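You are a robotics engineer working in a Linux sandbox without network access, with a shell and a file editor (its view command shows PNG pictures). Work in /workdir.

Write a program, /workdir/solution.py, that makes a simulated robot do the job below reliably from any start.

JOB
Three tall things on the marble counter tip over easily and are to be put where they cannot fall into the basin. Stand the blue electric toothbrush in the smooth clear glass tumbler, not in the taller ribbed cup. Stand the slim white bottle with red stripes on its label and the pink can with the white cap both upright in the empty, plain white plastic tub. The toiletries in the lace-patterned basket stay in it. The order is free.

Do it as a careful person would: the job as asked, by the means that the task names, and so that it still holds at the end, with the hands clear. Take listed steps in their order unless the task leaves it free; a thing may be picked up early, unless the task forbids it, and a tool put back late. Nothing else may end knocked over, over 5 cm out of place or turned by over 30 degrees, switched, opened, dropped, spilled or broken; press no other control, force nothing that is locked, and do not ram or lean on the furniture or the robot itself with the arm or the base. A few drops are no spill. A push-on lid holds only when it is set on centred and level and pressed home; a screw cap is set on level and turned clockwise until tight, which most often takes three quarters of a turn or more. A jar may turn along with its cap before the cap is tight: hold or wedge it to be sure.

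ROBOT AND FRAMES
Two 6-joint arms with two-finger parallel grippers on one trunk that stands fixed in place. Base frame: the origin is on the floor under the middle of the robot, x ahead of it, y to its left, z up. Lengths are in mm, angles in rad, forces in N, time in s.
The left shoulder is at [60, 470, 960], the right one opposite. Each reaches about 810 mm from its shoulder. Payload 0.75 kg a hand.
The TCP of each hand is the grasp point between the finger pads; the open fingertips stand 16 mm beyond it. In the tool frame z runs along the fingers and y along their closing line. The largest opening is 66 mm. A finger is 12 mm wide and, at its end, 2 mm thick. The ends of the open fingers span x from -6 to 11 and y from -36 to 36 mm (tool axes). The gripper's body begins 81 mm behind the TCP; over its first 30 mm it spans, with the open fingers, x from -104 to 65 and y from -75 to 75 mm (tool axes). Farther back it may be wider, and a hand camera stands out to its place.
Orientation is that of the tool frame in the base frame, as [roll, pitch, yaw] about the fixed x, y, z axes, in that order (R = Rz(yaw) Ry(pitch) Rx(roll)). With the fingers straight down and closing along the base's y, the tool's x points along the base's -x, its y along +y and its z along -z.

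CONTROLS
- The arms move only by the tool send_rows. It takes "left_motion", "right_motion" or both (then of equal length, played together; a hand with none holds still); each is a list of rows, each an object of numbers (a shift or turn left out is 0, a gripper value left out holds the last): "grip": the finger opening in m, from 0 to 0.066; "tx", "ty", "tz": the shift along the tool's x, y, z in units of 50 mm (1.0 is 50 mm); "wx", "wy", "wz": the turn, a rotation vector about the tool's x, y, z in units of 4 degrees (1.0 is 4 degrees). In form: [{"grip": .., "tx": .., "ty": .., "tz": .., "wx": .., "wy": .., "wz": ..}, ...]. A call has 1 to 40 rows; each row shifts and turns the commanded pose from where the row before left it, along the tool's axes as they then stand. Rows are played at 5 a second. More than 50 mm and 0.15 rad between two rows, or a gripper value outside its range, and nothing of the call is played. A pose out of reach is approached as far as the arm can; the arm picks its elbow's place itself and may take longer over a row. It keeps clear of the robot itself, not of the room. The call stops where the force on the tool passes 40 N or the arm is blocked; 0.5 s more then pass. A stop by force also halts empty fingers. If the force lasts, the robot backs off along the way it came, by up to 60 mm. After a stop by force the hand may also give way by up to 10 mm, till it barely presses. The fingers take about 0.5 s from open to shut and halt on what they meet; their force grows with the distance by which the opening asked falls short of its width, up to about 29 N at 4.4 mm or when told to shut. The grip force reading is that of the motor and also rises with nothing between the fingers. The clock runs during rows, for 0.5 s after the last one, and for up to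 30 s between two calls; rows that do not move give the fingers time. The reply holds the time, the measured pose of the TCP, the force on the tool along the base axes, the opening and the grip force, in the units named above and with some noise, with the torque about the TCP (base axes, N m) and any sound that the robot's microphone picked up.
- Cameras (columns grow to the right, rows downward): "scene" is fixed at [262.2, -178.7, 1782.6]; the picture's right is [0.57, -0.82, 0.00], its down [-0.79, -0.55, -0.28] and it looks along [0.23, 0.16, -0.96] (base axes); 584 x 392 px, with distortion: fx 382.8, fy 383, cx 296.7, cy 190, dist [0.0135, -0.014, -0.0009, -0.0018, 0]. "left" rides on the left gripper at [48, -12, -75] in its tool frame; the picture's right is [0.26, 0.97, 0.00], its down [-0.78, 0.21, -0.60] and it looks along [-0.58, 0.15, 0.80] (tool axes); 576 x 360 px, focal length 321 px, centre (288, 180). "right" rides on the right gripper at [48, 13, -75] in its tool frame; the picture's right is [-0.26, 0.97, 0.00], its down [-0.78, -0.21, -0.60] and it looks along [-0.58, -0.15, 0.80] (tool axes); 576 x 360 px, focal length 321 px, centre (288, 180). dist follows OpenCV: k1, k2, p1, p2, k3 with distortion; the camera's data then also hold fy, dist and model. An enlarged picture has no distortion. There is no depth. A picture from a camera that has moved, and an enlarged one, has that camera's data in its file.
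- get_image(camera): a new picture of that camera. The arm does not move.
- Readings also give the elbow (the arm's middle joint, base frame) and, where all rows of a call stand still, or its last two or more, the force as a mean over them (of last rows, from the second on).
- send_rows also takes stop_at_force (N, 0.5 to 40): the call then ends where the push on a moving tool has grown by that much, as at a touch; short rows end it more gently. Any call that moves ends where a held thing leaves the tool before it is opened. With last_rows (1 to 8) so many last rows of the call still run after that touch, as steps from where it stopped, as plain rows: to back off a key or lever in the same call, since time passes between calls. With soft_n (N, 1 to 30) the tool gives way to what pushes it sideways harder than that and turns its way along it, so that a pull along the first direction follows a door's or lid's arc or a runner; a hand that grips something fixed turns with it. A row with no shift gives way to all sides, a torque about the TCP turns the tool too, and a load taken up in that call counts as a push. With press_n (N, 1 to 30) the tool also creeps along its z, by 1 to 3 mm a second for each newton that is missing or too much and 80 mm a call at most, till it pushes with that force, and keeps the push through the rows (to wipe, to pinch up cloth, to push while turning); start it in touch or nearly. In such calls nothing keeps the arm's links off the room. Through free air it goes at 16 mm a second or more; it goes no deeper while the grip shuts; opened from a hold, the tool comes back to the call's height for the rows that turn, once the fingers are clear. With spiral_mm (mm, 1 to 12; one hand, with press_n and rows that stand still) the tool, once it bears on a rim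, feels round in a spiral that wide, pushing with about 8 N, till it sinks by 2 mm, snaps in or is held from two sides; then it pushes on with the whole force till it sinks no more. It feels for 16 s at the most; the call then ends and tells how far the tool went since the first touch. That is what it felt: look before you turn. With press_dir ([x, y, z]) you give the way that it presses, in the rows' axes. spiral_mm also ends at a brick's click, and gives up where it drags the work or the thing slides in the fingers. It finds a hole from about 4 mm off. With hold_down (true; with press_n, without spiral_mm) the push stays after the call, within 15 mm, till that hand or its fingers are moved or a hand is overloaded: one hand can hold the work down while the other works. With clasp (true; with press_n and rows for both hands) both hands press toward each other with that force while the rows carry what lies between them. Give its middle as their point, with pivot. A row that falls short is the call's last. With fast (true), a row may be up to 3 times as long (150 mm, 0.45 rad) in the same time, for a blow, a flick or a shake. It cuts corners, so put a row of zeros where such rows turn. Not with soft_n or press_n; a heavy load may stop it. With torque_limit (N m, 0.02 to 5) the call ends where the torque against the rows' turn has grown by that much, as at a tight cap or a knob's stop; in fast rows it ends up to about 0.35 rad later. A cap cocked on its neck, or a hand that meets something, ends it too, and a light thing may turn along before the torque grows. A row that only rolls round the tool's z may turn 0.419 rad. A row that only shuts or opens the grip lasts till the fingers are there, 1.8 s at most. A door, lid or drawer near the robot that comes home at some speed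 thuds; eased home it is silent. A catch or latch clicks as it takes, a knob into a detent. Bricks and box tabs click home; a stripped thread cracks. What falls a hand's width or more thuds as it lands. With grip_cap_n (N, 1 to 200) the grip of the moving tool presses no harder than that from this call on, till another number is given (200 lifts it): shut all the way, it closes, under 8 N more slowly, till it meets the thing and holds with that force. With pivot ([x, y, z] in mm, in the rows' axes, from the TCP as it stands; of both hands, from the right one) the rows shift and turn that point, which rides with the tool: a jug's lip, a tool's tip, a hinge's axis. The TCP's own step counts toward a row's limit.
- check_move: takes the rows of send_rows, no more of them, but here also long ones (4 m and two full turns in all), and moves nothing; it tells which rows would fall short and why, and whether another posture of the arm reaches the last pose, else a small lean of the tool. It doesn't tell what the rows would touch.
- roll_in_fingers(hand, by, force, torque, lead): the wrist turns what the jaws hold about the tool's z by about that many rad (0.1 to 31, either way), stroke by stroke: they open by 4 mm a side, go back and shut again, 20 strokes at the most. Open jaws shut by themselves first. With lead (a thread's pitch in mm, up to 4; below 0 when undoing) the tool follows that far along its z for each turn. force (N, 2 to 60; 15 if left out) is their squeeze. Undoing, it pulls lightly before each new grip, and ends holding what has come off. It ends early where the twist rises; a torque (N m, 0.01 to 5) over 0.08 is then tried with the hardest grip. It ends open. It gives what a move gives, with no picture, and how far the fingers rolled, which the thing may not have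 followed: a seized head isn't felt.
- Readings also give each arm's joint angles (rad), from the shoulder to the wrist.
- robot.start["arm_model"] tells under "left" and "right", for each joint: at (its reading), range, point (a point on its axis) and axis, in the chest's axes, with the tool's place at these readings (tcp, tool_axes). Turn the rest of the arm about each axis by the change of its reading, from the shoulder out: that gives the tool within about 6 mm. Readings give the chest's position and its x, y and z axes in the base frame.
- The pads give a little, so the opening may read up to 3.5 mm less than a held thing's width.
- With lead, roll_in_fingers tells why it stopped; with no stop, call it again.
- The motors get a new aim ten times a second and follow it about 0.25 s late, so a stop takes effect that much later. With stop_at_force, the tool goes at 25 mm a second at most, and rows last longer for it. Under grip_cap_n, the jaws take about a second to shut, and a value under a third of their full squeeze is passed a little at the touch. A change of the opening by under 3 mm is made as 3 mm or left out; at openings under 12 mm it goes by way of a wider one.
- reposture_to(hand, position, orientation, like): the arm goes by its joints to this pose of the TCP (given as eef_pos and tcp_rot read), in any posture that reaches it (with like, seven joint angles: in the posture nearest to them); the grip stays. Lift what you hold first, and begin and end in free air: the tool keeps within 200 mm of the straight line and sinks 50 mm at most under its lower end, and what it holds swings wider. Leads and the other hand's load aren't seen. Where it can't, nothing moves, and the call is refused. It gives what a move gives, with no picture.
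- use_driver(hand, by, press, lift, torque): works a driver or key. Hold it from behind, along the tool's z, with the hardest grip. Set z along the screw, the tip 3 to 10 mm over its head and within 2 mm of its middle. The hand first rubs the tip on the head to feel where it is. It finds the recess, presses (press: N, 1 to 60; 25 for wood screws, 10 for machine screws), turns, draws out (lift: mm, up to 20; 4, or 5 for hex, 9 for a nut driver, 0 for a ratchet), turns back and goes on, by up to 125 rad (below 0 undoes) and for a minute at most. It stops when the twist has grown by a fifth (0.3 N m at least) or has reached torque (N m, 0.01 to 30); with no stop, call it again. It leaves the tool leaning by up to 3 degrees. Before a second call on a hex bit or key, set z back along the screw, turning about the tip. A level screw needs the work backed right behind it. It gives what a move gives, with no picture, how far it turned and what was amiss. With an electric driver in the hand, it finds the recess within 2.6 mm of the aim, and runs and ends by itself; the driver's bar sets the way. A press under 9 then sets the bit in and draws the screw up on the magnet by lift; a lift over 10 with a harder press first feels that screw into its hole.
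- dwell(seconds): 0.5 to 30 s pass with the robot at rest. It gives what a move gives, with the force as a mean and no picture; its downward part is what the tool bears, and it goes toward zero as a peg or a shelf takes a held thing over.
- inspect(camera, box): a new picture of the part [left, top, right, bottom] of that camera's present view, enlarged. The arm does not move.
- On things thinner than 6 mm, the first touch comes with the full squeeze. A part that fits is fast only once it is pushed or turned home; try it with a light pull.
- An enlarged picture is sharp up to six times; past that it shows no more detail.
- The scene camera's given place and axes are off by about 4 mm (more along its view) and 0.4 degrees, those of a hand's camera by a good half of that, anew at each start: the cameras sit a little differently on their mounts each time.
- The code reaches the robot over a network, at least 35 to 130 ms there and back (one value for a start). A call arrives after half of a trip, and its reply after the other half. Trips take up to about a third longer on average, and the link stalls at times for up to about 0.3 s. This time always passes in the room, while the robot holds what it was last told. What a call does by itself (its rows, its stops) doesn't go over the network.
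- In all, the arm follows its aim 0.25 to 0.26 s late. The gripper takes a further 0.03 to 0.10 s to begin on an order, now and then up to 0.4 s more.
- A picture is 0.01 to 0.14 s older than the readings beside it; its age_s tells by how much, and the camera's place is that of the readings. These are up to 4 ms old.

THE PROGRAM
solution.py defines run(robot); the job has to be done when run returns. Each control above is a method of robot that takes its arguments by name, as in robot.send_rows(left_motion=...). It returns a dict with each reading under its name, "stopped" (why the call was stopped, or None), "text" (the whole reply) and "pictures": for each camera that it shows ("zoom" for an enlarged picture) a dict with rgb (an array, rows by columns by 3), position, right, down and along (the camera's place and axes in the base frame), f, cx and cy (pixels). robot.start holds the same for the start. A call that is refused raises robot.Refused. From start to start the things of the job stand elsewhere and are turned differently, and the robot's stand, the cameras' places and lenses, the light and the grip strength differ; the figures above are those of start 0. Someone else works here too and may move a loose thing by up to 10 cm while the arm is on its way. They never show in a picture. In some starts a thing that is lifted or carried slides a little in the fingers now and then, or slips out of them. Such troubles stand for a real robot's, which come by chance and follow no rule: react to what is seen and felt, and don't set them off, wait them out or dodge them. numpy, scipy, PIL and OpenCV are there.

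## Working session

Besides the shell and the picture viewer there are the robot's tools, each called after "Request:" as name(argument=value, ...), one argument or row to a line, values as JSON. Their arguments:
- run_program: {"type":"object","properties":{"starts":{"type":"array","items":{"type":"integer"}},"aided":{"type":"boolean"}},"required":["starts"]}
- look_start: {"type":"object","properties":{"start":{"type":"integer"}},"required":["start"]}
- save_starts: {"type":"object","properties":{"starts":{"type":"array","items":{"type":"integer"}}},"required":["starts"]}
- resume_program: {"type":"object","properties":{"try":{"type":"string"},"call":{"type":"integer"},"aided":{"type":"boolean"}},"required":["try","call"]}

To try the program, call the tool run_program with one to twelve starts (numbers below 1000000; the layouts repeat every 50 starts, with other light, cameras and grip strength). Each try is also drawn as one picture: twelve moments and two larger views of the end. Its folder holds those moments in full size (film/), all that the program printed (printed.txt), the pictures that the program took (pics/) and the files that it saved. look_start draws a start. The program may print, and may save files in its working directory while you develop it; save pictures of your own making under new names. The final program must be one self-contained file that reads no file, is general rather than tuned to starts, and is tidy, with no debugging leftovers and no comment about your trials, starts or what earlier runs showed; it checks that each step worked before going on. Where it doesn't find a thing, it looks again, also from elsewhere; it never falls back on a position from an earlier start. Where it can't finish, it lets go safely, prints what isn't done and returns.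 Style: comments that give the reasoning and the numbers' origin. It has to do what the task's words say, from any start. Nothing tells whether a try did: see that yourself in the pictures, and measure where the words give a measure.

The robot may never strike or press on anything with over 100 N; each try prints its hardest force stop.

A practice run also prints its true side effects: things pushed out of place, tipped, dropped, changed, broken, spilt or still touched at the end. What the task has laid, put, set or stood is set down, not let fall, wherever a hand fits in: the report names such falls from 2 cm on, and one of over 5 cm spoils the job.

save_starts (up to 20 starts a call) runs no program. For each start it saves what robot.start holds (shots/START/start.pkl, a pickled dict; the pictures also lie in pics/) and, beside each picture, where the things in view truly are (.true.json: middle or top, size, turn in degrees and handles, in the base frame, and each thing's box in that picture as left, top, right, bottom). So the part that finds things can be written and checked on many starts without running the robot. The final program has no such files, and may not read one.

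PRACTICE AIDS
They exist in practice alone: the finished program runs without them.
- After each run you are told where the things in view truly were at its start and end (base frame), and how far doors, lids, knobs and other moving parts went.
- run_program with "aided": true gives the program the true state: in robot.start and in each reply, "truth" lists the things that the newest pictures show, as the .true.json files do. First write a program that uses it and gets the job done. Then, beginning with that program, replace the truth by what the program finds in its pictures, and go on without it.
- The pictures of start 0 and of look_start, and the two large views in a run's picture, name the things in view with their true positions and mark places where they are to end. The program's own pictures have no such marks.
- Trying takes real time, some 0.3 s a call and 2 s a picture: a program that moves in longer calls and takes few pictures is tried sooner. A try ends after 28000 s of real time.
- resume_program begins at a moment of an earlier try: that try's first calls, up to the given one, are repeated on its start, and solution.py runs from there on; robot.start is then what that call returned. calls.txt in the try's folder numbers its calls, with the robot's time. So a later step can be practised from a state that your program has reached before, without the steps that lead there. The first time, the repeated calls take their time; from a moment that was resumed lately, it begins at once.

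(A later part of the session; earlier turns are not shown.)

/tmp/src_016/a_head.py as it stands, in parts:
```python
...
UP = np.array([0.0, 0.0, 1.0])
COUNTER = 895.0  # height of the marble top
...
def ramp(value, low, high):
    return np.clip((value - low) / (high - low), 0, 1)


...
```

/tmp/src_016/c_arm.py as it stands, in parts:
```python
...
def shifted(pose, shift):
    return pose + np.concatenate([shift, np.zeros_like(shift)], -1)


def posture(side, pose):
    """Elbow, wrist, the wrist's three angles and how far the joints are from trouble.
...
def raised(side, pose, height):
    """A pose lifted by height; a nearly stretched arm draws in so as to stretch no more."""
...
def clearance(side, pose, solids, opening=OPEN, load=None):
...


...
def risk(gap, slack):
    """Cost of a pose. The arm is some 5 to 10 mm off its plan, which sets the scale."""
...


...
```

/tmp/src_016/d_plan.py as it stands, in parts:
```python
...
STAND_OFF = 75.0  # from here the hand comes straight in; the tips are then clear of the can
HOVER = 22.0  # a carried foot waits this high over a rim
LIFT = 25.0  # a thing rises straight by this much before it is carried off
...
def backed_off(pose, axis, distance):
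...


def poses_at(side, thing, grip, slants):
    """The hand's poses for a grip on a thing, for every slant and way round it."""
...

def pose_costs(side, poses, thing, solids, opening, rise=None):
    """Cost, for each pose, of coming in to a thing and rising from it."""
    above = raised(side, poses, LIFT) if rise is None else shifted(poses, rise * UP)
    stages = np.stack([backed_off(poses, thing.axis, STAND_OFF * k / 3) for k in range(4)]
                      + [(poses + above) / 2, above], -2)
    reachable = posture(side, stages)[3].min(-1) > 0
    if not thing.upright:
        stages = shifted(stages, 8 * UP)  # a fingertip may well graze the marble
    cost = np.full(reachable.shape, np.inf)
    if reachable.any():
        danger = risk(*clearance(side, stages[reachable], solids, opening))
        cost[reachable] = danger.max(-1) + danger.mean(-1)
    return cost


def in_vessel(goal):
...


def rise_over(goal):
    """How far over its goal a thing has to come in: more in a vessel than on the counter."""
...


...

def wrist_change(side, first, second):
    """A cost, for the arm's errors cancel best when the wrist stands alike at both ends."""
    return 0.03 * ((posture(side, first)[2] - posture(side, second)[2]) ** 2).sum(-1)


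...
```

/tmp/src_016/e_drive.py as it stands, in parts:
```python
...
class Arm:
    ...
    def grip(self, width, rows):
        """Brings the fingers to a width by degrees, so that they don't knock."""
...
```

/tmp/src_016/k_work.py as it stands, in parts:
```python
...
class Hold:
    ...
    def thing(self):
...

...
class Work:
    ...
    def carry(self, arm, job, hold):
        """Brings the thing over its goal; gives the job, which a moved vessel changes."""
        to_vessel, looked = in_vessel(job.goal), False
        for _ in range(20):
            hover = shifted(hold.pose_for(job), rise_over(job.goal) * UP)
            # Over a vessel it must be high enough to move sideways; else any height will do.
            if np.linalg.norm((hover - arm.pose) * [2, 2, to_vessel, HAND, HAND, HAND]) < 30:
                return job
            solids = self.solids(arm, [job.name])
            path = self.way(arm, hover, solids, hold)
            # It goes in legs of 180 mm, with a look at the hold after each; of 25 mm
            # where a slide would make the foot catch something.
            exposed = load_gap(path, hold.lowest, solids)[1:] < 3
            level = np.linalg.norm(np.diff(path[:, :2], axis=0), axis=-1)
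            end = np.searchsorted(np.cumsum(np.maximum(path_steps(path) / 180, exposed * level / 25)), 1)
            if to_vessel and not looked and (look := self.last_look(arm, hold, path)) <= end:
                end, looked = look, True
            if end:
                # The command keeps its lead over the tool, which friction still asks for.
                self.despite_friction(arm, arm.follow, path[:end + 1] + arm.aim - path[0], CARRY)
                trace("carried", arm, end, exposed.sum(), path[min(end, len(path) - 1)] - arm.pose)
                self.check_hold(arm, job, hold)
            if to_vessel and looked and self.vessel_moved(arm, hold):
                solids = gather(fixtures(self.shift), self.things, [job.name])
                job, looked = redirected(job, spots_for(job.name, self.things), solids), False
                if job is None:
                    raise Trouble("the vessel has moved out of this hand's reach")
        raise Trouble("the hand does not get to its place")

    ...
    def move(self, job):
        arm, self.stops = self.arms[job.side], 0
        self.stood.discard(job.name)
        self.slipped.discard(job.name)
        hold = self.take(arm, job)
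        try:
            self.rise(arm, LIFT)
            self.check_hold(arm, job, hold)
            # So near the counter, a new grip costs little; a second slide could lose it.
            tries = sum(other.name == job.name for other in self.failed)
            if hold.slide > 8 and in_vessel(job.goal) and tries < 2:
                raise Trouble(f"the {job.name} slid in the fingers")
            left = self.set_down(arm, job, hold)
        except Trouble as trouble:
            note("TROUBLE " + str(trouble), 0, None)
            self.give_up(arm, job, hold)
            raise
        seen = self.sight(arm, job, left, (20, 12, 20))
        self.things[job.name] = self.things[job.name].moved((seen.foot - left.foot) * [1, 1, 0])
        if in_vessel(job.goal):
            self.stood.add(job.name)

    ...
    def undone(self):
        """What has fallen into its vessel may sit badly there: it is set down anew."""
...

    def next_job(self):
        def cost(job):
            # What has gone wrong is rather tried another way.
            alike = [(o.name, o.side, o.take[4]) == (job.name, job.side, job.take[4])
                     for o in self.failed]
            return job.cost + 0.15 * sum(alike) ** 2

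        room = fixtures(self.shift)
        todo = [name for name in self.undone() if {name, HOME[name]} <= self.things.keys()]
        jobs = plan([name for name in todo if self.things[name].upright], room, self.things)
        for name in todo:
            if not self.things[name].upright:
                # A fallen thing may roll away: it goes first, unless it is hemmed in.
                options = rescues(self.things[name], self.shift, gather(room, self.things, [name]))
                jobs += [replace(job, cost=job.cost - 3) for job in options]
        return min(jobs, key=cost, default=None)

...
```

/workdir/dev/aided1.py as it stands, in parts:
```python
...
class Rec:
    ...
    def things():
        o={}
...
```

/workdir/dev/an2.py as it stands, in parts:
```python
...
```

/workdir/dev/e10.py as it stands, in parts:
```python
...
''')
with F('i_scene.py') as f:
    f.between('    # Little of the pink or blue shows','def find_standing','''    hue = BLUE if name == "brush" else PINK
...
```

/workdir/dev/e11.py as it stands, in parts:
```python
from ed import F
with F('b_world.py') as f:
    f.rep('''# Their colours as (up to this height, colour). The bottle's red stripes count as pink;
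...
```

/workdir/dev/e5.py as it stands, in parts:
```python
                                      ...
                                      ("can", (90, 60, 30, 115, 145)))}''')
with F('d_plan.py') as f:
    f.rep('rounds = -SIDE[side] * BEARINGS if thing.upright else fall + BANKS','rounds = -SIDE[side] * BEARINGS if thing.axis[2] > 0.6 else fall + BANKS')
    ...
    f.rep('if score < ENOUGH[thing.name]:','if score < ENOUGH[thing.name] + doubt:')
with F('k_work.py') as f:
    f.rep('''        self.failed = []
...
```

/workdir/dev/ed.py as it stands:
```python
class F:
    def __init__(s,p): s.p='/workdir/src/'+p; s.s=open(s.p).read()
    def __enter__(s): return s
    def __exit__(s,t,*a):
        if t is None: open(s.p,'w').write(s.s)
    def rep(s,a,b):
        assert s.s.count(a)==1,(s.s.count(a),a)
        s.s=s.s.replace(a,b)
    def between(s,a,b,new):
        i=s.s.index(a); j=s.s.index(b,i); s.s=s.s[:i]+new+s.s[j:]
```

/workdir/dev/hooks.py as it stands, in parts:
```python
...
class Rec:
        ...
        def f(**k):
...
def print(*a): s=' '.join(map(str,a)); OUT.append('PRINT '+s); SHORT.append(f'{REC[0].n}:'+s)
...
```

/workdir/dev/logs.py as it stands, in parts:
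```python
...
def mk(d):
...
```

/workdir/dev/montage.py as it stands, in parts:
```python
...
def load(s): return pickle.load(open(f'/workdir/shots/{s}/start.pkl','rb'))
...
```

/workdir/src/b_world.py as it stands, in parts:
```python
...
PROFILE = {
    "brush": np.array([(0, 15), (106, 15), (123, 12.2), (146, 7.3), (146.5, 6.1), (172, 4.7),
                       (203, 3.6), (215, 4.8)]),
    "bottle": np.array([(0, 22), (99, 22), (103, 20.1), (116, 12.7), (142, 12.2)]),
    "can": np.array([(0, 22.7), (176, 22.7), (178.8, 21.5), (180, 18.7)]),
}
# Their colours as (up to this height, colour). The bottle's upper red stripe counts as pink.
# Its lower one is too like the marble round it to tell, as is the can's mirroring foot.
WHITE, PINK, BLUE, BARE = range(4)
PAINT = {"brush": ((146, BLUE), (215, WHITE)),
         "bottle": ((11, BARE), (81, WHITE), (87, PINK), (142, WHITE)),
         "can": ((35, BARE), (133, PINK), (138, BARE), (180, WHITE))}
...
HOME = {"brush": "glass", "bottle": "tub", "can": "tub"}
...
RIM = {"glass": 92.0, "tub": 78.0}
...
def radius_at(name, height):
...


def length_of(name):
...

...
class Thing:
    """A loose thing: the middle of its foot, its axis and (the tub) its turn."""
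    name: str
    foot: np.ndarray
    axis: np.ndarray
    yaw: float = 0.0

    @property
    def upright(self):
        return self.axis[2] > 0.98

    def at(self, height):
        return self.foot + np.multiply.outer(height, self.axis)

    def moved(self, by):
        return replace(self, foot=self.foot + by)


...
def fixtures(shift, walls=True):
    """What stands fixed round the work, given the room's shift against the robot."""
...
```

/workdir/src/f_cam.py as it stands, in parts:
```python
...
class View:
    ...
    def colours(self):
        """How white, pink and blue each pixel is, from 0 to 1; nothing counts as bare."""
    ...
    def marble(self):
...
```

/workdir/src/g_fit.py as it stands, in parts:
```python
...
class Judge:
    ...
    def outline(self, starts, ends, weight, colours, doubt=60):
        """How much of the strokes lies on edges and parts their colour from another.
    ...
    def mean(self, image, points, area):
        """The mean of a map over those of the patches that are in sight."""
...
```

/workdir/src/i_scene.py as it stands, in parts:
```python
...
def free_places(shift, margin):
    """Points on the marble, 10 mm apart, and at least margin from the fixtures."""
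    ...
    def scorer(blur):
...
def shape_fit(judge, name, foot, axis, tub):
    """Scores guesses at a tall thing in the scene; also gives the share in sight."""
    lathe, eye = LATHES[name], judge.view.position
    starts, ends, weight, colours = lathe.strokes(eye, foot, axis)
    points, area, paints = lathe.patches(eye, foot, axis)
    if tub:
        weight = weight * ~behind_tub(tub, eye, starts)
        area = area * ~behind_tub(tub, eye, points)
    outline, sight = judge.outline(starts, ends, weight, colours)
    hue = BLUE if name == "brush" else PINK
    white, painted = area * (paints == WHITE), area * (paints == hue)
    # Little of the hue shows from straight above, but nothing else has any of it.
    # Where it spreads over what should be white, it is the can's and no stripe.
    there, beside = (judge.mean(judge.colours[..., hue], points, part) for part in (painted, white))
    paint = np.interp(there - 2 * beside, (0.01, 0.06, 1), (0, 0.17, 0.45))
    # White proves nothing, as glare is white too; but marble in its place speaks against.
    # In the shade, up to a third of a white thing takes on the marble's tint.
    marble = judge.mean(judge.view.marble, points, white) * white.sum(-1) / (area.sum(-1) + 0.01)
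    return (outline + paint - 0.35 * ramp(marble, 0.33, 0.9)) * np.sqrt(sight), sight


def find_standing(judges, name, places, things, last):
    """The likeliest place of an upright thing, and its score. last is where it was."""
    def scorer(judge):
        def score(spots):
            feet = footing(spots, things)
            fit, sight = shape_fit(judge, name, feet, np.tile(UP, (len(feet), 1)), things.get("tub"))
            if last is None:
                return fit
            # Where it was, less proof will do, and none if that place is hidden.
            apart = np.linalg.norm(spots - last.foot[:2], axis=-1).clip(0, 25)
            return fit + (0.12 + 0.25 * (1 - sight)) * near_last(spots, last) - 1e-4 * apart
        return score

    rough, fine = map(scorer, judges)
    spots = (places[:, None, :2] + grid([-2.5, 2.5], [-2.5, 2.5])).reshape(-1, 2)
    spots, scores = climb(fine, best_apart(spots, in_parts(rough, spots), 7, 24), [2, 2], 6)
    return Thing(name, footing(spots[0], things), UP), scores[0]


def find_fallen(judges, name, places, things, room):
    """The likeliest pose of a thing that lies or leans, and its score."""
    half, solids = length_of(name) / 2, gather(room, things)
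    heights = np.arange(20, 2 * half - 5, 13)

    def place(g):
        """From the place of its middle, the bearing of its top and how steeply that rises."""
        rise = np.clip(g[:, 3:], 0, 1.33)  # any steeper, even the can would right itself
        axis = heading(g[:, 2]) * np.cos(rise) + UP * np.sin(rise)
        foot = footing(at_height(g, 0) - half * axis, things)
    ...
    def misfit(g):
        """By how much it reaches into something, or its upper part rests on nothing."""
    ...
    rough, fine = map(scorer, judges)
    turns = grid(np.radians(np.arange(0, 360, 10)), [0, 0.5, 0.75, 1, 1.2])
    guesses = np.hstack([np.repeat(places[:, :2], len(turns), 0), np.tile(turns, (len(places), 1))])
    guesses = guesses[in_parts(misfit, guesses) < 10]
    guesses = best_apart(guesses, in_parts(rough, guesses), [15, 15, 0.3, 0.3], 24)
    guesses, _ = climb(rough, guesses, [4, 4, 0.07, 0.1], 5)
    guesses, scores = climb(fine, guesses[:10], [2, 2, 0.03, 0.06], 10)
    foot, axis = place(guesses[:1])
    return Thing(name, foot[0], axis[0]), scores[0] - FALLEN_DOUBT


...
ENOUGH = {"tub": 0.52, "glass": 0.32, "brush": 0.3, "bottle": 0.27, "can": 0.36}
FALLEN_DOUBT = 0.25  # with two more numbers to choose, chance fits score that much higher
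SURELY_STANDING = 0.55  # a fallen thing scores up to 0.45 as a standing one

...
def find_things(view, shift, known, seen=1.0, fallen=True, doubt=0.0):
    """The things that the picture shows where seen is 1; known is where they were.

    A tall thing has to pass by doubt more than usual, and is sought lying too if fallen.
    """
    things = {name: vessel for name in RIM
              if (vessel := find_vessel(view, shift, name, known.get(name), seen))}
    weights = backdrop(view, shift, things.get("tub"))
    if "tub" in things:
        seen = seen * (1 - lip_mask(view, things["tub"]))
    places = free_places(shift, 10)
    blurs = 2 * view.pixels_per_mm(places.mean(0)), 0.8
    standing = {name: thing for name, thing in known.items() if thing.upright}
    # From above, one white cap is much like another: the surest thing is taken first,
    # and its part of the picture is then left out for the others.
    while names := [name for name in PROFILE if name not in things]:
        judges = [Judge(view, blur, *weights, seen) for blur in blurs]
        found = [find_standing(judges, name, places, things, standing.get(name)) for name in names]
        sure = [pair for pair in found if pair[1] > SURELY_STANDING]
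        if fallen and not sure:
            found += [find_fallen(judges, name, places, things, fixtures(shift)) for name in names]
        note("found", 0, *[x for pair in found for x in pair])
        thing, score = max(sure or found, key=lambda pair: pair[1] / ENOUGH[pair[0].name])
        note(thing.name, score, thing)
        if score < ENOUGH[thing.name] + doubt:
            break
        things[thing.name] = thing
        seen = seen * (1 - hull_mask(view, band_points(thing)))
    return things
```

```bash
cd /workdir/dev && cat > e12.py <<'EOF'
from ed import F
with F('b_world.py') as f:
    f.rep('''"bottle": ((11, BARE), (81, WHITE), (87, PINK), (142, WHITE)),''','''"bottle": ((81, WHITE), (87, PINK), (142, WHITE)),''')
    f.rep('''# Their colours as (up to this height, colour). The bottle's upper red stripe counts as pink.
# Its lower one is too like the marble round it to tell, as is the can's mirroring foot.''','''# Their colours as (up to this height, colour). The bottle's upper red stripe counts as pink;
# the can's foot and collar are bare metal and mirror what is round them.''')
with F('i_scene.py') as f:
    f.between('''    # Little of the hue shows''','''    # White proves nothing''','''    there, beside = (judge.mean(judge.colours[..., hue], points, part) for part in (painted, white))
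    if name == "bottle":
        # So thin a stripe is often matched by chance, so it only adds to a good outline.
        # Pink that spreads over what should be white is the can's.
        paint = 0.8 * outline * ramp(there - 2 * beside, 0.03, 0.4)
    else:
        # Little of the hue shows from straight above, but nothing else has any of it.
        paint = np.interp(there, (0.01, 0.06, 1), (0, 0.17, 0.45))
''')
EOF
python e12.py && time python tlean1.py
```

```text
016_61_14 90 qs 0.14 qf 0.39 df 9 ft 89
016_61_143 90 qs 0.13 qf 0.40 df 10 ft 89
016_61_215 90 qs 0.15 qf 0.39 df 9 ft 89
016_61_253 90 qs 0.14 qf 0.40 df 9 ft 89
016_61_273 90 qs 0.15 qf 0.39 df 9 ft 89
016_61_366 90 qs 0.13 qf 0.40 df 10 ft 89
016_65_43 34 qs 0.14 qf 0.40 df 7 ft 26
016_65_60 31 qs 0.18 qf 0.44 df 4 ft 30
016_65_73 31 qs 0.15 qf 0.43 df 4 ft 31
016_67_39 55 qs 0.15 qf 0.52 df 13 ft 53
016_68_12 50 qs 0.13 qf 0.36 df 5 ft 49
016_68_31 50 qs 0.13 qf 0.33 df 9 ft 54
016_68_46 50 qs 0.13 qf 0.33 df 9 ft 54
016_69_39 57 qs 0.21 qf 0.53 df 14 ft 38
016_69_58 56 qs 0.25 qf 0.54 df 14 ft 38
016_71_12 61 qs 0.18 qf 0.45 df 10 ft 71
016_71_30 61 qs 0.18 qf 0.48 df 16 ft 51
016_71_46 61 qs 0.18 qf 0.48 df 7 ft 62
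ghosts [('011_22_22', 0.35), ('016_72_0', 0.27), ('015_3_28', 0.26), ('016_61_0', 0.26), ('011_22_0', 0.26), ('013_53_13', 0.25), ('016_63_15', 0.25), ('015_18_0', 0.25)]
standing [('014_14_31', 0.3, 0.39, 22), ('014_14_19', 0.3, 0.38, 22), ('014_14_45', 0.32, 0.4, 22), ('014_14_12', 0.29, 0.37, 22), ('014_14_64', 0.33, 0.4, 22), ('015_21_27', 0.37, 0.42, 21), ('015_6_40', 0.35, 0.36, 14), ('011_19_32', 0.31, 0.32, 14)]
real	3m10.476s
user	6m11.647s
sys	0m3.608s
```

```bash
cd /workdir/dev && python an2.py /tmp/fall2.pkl | cut -c1-330; python - <<'EOF'
import pickle
IDX=pickle.load(open('/tmp/sv/index.pkl','rb'))
print(len(IDX)); 
for fn,T in IDX:
    if '014_14' in fn or '015_21_27' in fn: print(fn,T)
EOF
```

```text
== bottle 107 wrong place 
 real on counter 013_59#0:0.28 015_4#0:0.34 015_13#0:0.41 012_54#0:0.41 015_21#14:0.45 011_21#0:0.46 012_33#0:0.46 015_11#0:0.54
 real in vessel 014_14#12:0.29 012_34#13:0.31 011_19#32:0.32 011_21#13:0.33 013_58#47:0.33 011_29#13:0.34 011_20#13:0.34 015_4#26:0.34
 standing ghosts 015_9#0:0.32 015_18#48:0.30 015_6#22:0.30 012_33#26:0.30 015_18#0:0.30 011_25#13:0.29 011_22#48:0.29 011_25#0:0.29
 fallen ghosts 015_11#42:0.16 011_21#13:0.09 012_33#26:0.08 012_35#18:0.08 015_4#26:0.06 015_20#13:0.05 013_53#41:0.05 014_2#20:0.05
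 fallen fits on a standing one 013_56#0:0.35 012_56#0:0.35 011_25#0:0.35 013_30#43:0.34 012_32#0:0.34 015_15#0:0.33 013_52#0:0.30 012_52#0:0.30
 real fallen 012_52#28:0.38 015_15#20:0.48 014_7#47:0.82 014_7#33:0.86 | as standing 015_15#20:0.23 014_7#33:0.33 012_52#28:0.33 014_7#47:0.36
== can 21 wrong place 
 real on counter 011_28#0:0.68 015_18#0:0.70 015_15#0:0.72 015_9#0:0.73 011_30#0:0.75 011_22#0:0.78 011_24#0:0.78 011_21#0:0.80
 real in vessel 
 standing ghosts 015_4#0:0.57 011_20#0:0.47 015_20#0:0.47 011_25#0:0.42 015_15#0:0.41 015_3#0:0.40 011_19#0:0.40 011_24#0:0.38
 fallen ghosts 
 fallen fits on a standing one 
 real fallen 014_0#20:0.71 014_14#19:0.81 | as standing 014_0#20:0.40 014_14#19:0.47
== brush 21 wrong place 
 real on counter 015_11#0:0.33 015_8#0:0.48 015_3#0:0.49 011_28#0:0.53 011_31#0:0.58 015_13#0:0.61 015_20#0:0.64 011_20#0:0.64
 real in vessel 
 standing ghosts 011_28#0:0.28 011_21#0:0.22 015_9#0:0.21 011_25#0:0.19 011_29#0:0.19 015_13#0:0.18 011_19#0:0.18 015_11#0:0.18
 fallen ghosts 011_29#39:0.29
 fallen fits on a standing one 
 real fallen 014_1#37:0.81 | as standing 014_1#37:0.44
274
/tmp/sv/014_14_0.pkl {'brush': ([385.0, -126.0, 1002.0], 0), 'bottle': ([504.0, 118.0, 966.0], 0), 'can': ([613.0, -53.0, 985.0], 0)}
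/tmp/sv/014_14_12.pkl {'brush': ([385.0, -126.0, 1002.0], 0), 'bottle': ([484.0, 9.0, 970.0], 0), 'can': ([613.0, -53.0, 985.0], 0)}
/tmp/sv/014_14_19.pkl {'brush': ([385.0, -126.0, 1002.0], 0), 'bottle': ([484.0, 10.0, 970.0], 0), 'can': ([710.0, -153.0, 917.0], 90)}
/tmp/sv/014_14_31.pkl {'brush': ([385.0, -126.0, 1002.0], 0), 'bottle': ([484.0, 10.0, 970.0], 0), 'can': ([662.0, -272.0, 985.0], 0)}
/tmp/sv/014_14_45.pkl {'brush': ([385.0, -126.0, 1002.0], 0), 'bottle': ([484.0, 10.0, 970.0], 0), 'can': ([514.0, -42.0, 989.0], 0)}
/tmp/sv/014_14_64.pkl {'brush': ([503.0, -164.0, 1014.0], 0), 'bottle': ([484.0, 10.0, 970.0], 0), 'can': ([514.0, -42.0, 989.0], 0)}
/tmp/sv/015_21_27.pkl {'brush': ([569.0, -176.0, 1014.0], 0), 'bottle': ([490.0, 15.0, 970.0], 0), 'can': ([684.0, -71.0, 985.0], 0)}
```

View /tmp/show.png

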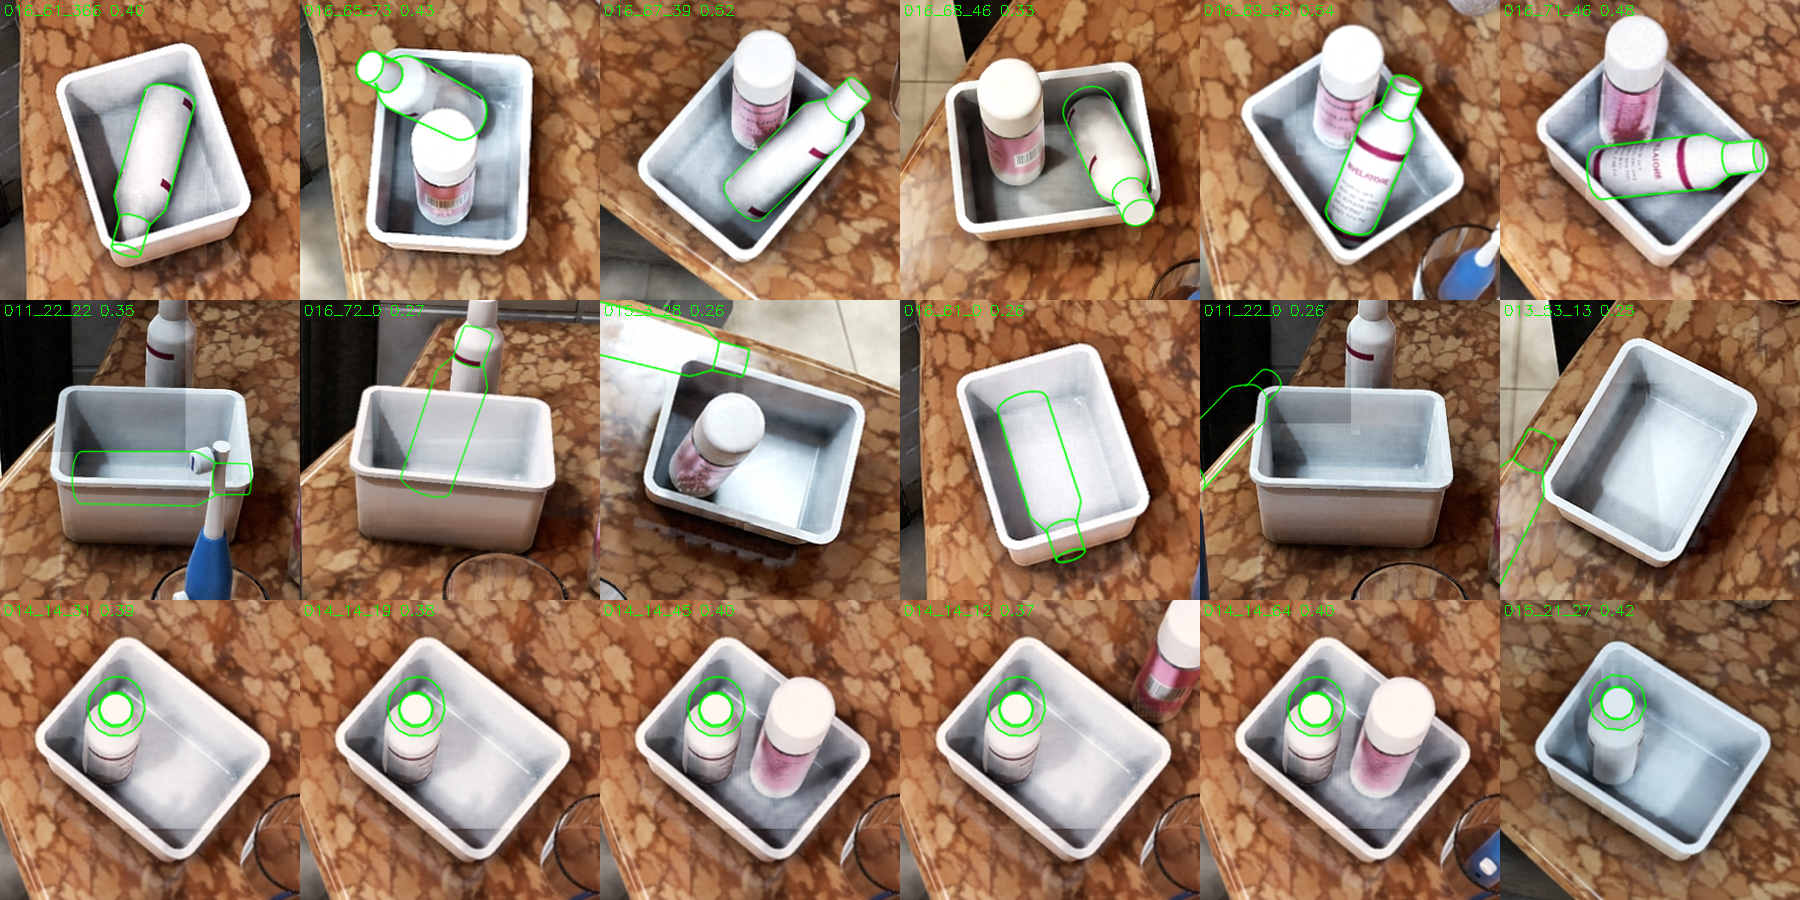

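```bash
cd /workdir/dev && cat > e13.py <<'EOF'
from ed import F
with F('i_scene.py') as f:
    f.rep('ramp(there - 2 * beside, 0.03, 0.4)','ramp(there - 2 * beside, 0.02, 0.3)')
    f.rep('scores[0] - FALLEN_DOUBT','scores[0] - FALLEN_DOUBT[name]')
    f.rep('''FALLEN_DOUBT = 0.25  # with two more numbers to choose, chance fits score that much higher
''','''# With two more numbers to choose, chance fits of a fallen thing score that much higher.
FALLEN_DOUBT = {"brush": 0.25, "bottle": 0.06, "can": 0.25}
''')
    f.rep('''        if fallen and not sure:
            found += [find_fallen(judges, name, places, things, fixtures(shift)) for name in names]
''','''        for thing, score in found[:] if fallen and not sure else ():
            rival = find_fallen(judges, thing.name, places, things, fixtures(shift))
            # The cap of a standing thing also fits well to one that leans toward the camera.
            if rival[1] > score + 0.07 * (score > ENOUGH[thing.name]):
                found.append(rival)
''')
EOF
python e13.py; cat > tall.py <<'EOF'
# whole find_things on cached surveys; mode mem/none
from logs import *
import logs,sys
from multiprocessing import Pool
cv2.setNumThreads(1)
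np.set_printoptions(suppress=True,precision=2,linewidth=200)
IDX=pickle.load(open('/tmp/sv/index.pkl','rb'))
def one(fn):
    e=pickle.load(open(fn,'rb')); v=mk(e['view']); shift=e['shift']
    N=[]; logs.note=lambda *a:N.append(a)
    th=find_things(v,shift,{})
    sc={a[0]:a[1] for a in N if a[0] in ENOUGH}
    out=[]
    for n in PROFILE:
        T=e['truth'].get(n)
        if T is None: continue
        c=np.array(T['centre']); t=th.get(n)
        d=np.linalg.norm(t.at(length_of(n)/2)-c) if t else 999
        out.append(dict(fn=fn[8:-4],n=n,d=d,tilt=T['tilt'],c=c,up=t.upright if t else None,score=sc.get(n,0),now=n in e['now'],allf=[(x.name,x.upright,round(float(q),2)) for a in N if a[0]=='found' for x,q in zip(a[2::2],a[3::2]) if x.name==n]))
    return out
if __name__=='__main__':
    fns=[fn for fn,T in IDX][int(sys.argv[1])::int(sys.argv[2])]
    R=[o for out in Pool(2).map(one,fns,chunksize=2) for o in out]
    pickle.dump(R,open('/tmp/tall.pkl','wb'))
    for r in R:
        if r['d']>25 or r['up']!=(r['tilt']<15): print(r['fn'],r['n'],f"d {r['d']:.0f} tilt {r['tilt']} up {r['up']} {r['score']:.2f}",r['c'],r['now'],r['allf'][-2:])
    print(len(R))
EOF
time python tall.py 0 1
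```

```text
Still running in the background as job /tmp/bash_jobs.1000/09ce7353589f (pid 8665).
```

```bash
cd /workdir/dev && cat > e14.py <<'EOF'
from ed import F
with F('d_plan.py') as f:
    f.between('def pose_costs(','def wrist_change(','''def in_vessel(thing):
    """Whether a thing rests on a vessel's floor, which lies higher than the marble."""
    return thing.bottom > COUNTER + 1


def headroom(thing):
    """How far a thing has to go straight up, or come straight down, to pass what is round it."""
    return COUNTER + RIM[HOME[thing.name]] + HOVER - thing.bottom if in_vessel(thing) else LIFT


def pose_costs(side, poses, thing, solids, opening):
    """Cost, for each pose, of coming in to a thing and rising from it."""
    rise = headroom(thing)
    above = shifted(poses, rise * UP) if in_vessel(thing) else raised(side, poses, rise)
    stages = np.stack([backed_off(poses, thing.axis, STAND_OFF * k / 3) for k in range(4)]
                      + [(poses + above) / 2, above], -2)
    reachable = posture(side, stages)[3].min(-1) > 0
    if not thing.upright:
        stages = shifted(stages, 8 * UP)  # a fingertip may well graze the marble
    cost = np.full(reachable.shape, np.inf)
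    if reachable.any():
        danger = risk(*clearance(side, stages[reachable], solids, opening))
        cost[reachable] = danger.max(-1) + danger.mean(-1)
    return cost


def put_costs(side, goal, grip, slants, solids):
    puts = poses_at(side, goal, grip, slants)
    return puts, pose_costs(side, puts, goal, solids, grip.release)


''')
with F('b_world.py') as f:
    f.rep('''    def at(self, height):''','''    @property
    def bottom(self):
        """The height of a tall thing's lowest point."""
        return self.foot[2] - radius_at(self.name, 0) * np.hypot(*self.axis[:2])

    def at(self, height):''')
with F('k_work.py') as f:
    f.rep('rise_over(job.goal) * UP','headroom(job.goal) * UP')
    f.rep('''            self.rise(arm, LIFT)
''','''            self.rise(arm, headroom(self.things[job.name]))
''')
    f.rep('''            tries = sum(other.name == job.name for other in self.failed)
            if hold.slide > 8 and in_vessel(job.goal) and tries < 2:''','''            if hold.slide > 8 and in_vessel(job.goal) and self.failures(job.name) < 2:''')
    f.rep('''    def next_job(self):''','''    def failures(self, name):
        return sum(job.name == name for job in self.failed)

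    def next_job(self):''')
    f.rep('''        todo = [name for name in self.undone() if {name, HOME[name]} <= self.things.keys()]
''','''        todo = [name for name in self.undone()
                if {name, HOME[name]} <= self.things.keys() and self.failures(name) < 7]
''')
EOF
sleep 420; cat /tmp/bash_jobs.1000/09ce7353589f/std*
```

```text
(no output)
```

```bash
cat /tmp/bash_jobs.1000/09ce7353589f/std*
```

```text
real	23m32.938s
user	46m12.835s
sys	0m12.921s
011_29_39 brush d 999 tilt 38 up None 0.29 [ 588. -329.  831.] True [('brush', np.True_, 0.15), ('brush', np.False_, 0.29)]
012_34_13 bottle d 999 tilt 0 up None 0.27 [503. -18. 970.] True [('bottle', np.True_, 0.28), ('bottle', np.True_, 0.27)]
014_12_33 bottle d 999 tilt 90 up None 0.19 [-536.  568.   22.] True [('bottle', np.True_, 0.17), ('bottle', np.False_, 0.19)]
014_2_20 bottle d 999 tilt 90 up None 0.22 [295. 413.  22.] True [('bottle', np.True_, 0.15), ('bottle', np.False_, 0.22)]
014_2_42 bottle d 999 tilt 90 up None 0.21 [295. 413.  22.] True [('bottle', np.True_, 0.17), ('bottle', np.False_, 0.21)]
014_5_7 bottle d 999 tilt 90 up None 0.24 [267. 361.  22.] True [('bottle', np.True_, 0.16), ('bottle', np.False_, 0.24)]
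014_5_23 bottle d 999 tilt 90 up None 0.22 [267. 361.  22.] True [('bottle', np.True_, 0.15), ('bottle', np.False_, 0.22)]
014_5_37 bottle d 999 tilt 90 up None 0.22 [267. 361.  22.] True [('bottle', np.True_, 0.18), ('bottle', np.False_, 0.22)]
015_15_71 bottle d 999 tilt 0 up None 0.21 [527.  35. 970.] True [('bottle', np.True_, 0.19), ('bottle', np.True_, 0.21)]
015_9_31 bottle d 999 tilt 0 up None 0.26 [518.  -6. 970.] True [('bottle', np.True_, 0.24), ('bottle', np.True_, 0.26)]
015_9_44 bottle d 999 tilt 0 up None 0.24 [518.  -6. 970.] True [('bottle', np.True_, 0.23), ('bottle', np.True_, 0.24)]
016_68_12 bottle d 218 tilt 50 up False 0.29 [ 537. -123.  960.] True [('bottle', np.True_, 0.14), ('bottle', np.False_, 0.29)]
016_68_31 bottle d 217 tilt 50 up False 0.29 [ 536. -123.  960.] True [('bottle', np.True_, 0.14), ('bottle', np.False_, 0.29)]
016_68_46 bottle d 217 tilt 50 up False 0.29 [ 536. -123.  960.] True [('bottle', np.True_, 0.15), ('bottle', np.False_, 0.29)]
822
```

```bash
cd /workdir/dev && python e14.py && cat > e15.py <<'EOF'
from ed import F
with F('i_scene.py') as f:
    f.rep('''def find_fallen(judges, name, places, things, room):
    """The likeliest pose of a thing that lies or leans, and its score."""''','''def find_fallen(judges, name, places, things, room, last):
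    """The likeliest pose of a thing that lies or leans, and its score. last is where it was."""''')
    f.between('''    def scorer(judge):
        return lambda g''','''    rough, fine = map(scorer, judges)
    turns''','''    def scorer(judge):
        def score(g):
            fit = shape_fit(judge, name, *place(g), things.get("tub"))[0]
            if last:  # more often than not, it has only toppled
                fit += 0.05 * ramp(np.linalg.norm(g[:, :2] - last.foot[:2], axis=-1), 160, 100)
            return fit - 0.3 * ramp(misfit(g), 5, 25) + 0.1 * np.minimum(g[:, 3], 0)
        return score

''')
    f.rep('''            rival = find_fallen(judges, thing.name, places, things, fixtures(shift))
''','''            rival = find_fallen(judges, thing.name, places, things, room, known.get(thing.name))
''')
    f.rep('''    places = free_places(shift, 10)
    blurs''','''    room, places = fixtures(shift), free_places(shift, 10)
    blurs''')
    f.rep('''{"brush": 0.25, "bottle": 0.06, "can": 0.25}''','''{"brush": 0.27, "bottle": 0.08, "can": 0.27}''')
EOF
python e15.py && cat drop2.py && cd .. && python dev/build.py dev drop2.py
```

```text
# ---- practice only: let go of one thing over its vessel, to exercise the recovery ----
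ST={}
_carry=Work.carry
def _drop_carry(self,arm,job,hold):
    if 'rng' not in ST:
        ST['rng']=rng=np.random.default_rng(int(abs(self.scene_camera.position[2]*10)))
        ST['victim']=str(rng.choice(['bottle','bottle','brush','can','can']))
    rng=ST['rng']; job=_carry(self,arm,job,hold)
    if job.name==ST['victim'] and 'done' not in ST and in_vessel(job.goal):
        ST['done']=True
        a=rng.uniform(0,2*np.pi); k=rng.choice([0,0.2])
        arm.go(arm.aim+[0,0,5,0,k*np.cos(a),k*np.sin(a)],CARRY)
        arm.send(np.tile(arm.aim,(5,1)),[OPEN]*5)
        print('DROP',job.name,k)
        arm.width=0.0
        raise Stopped('the held thing left the tool')
    return job
Work.carry=_drop_carry
1946 lines
```

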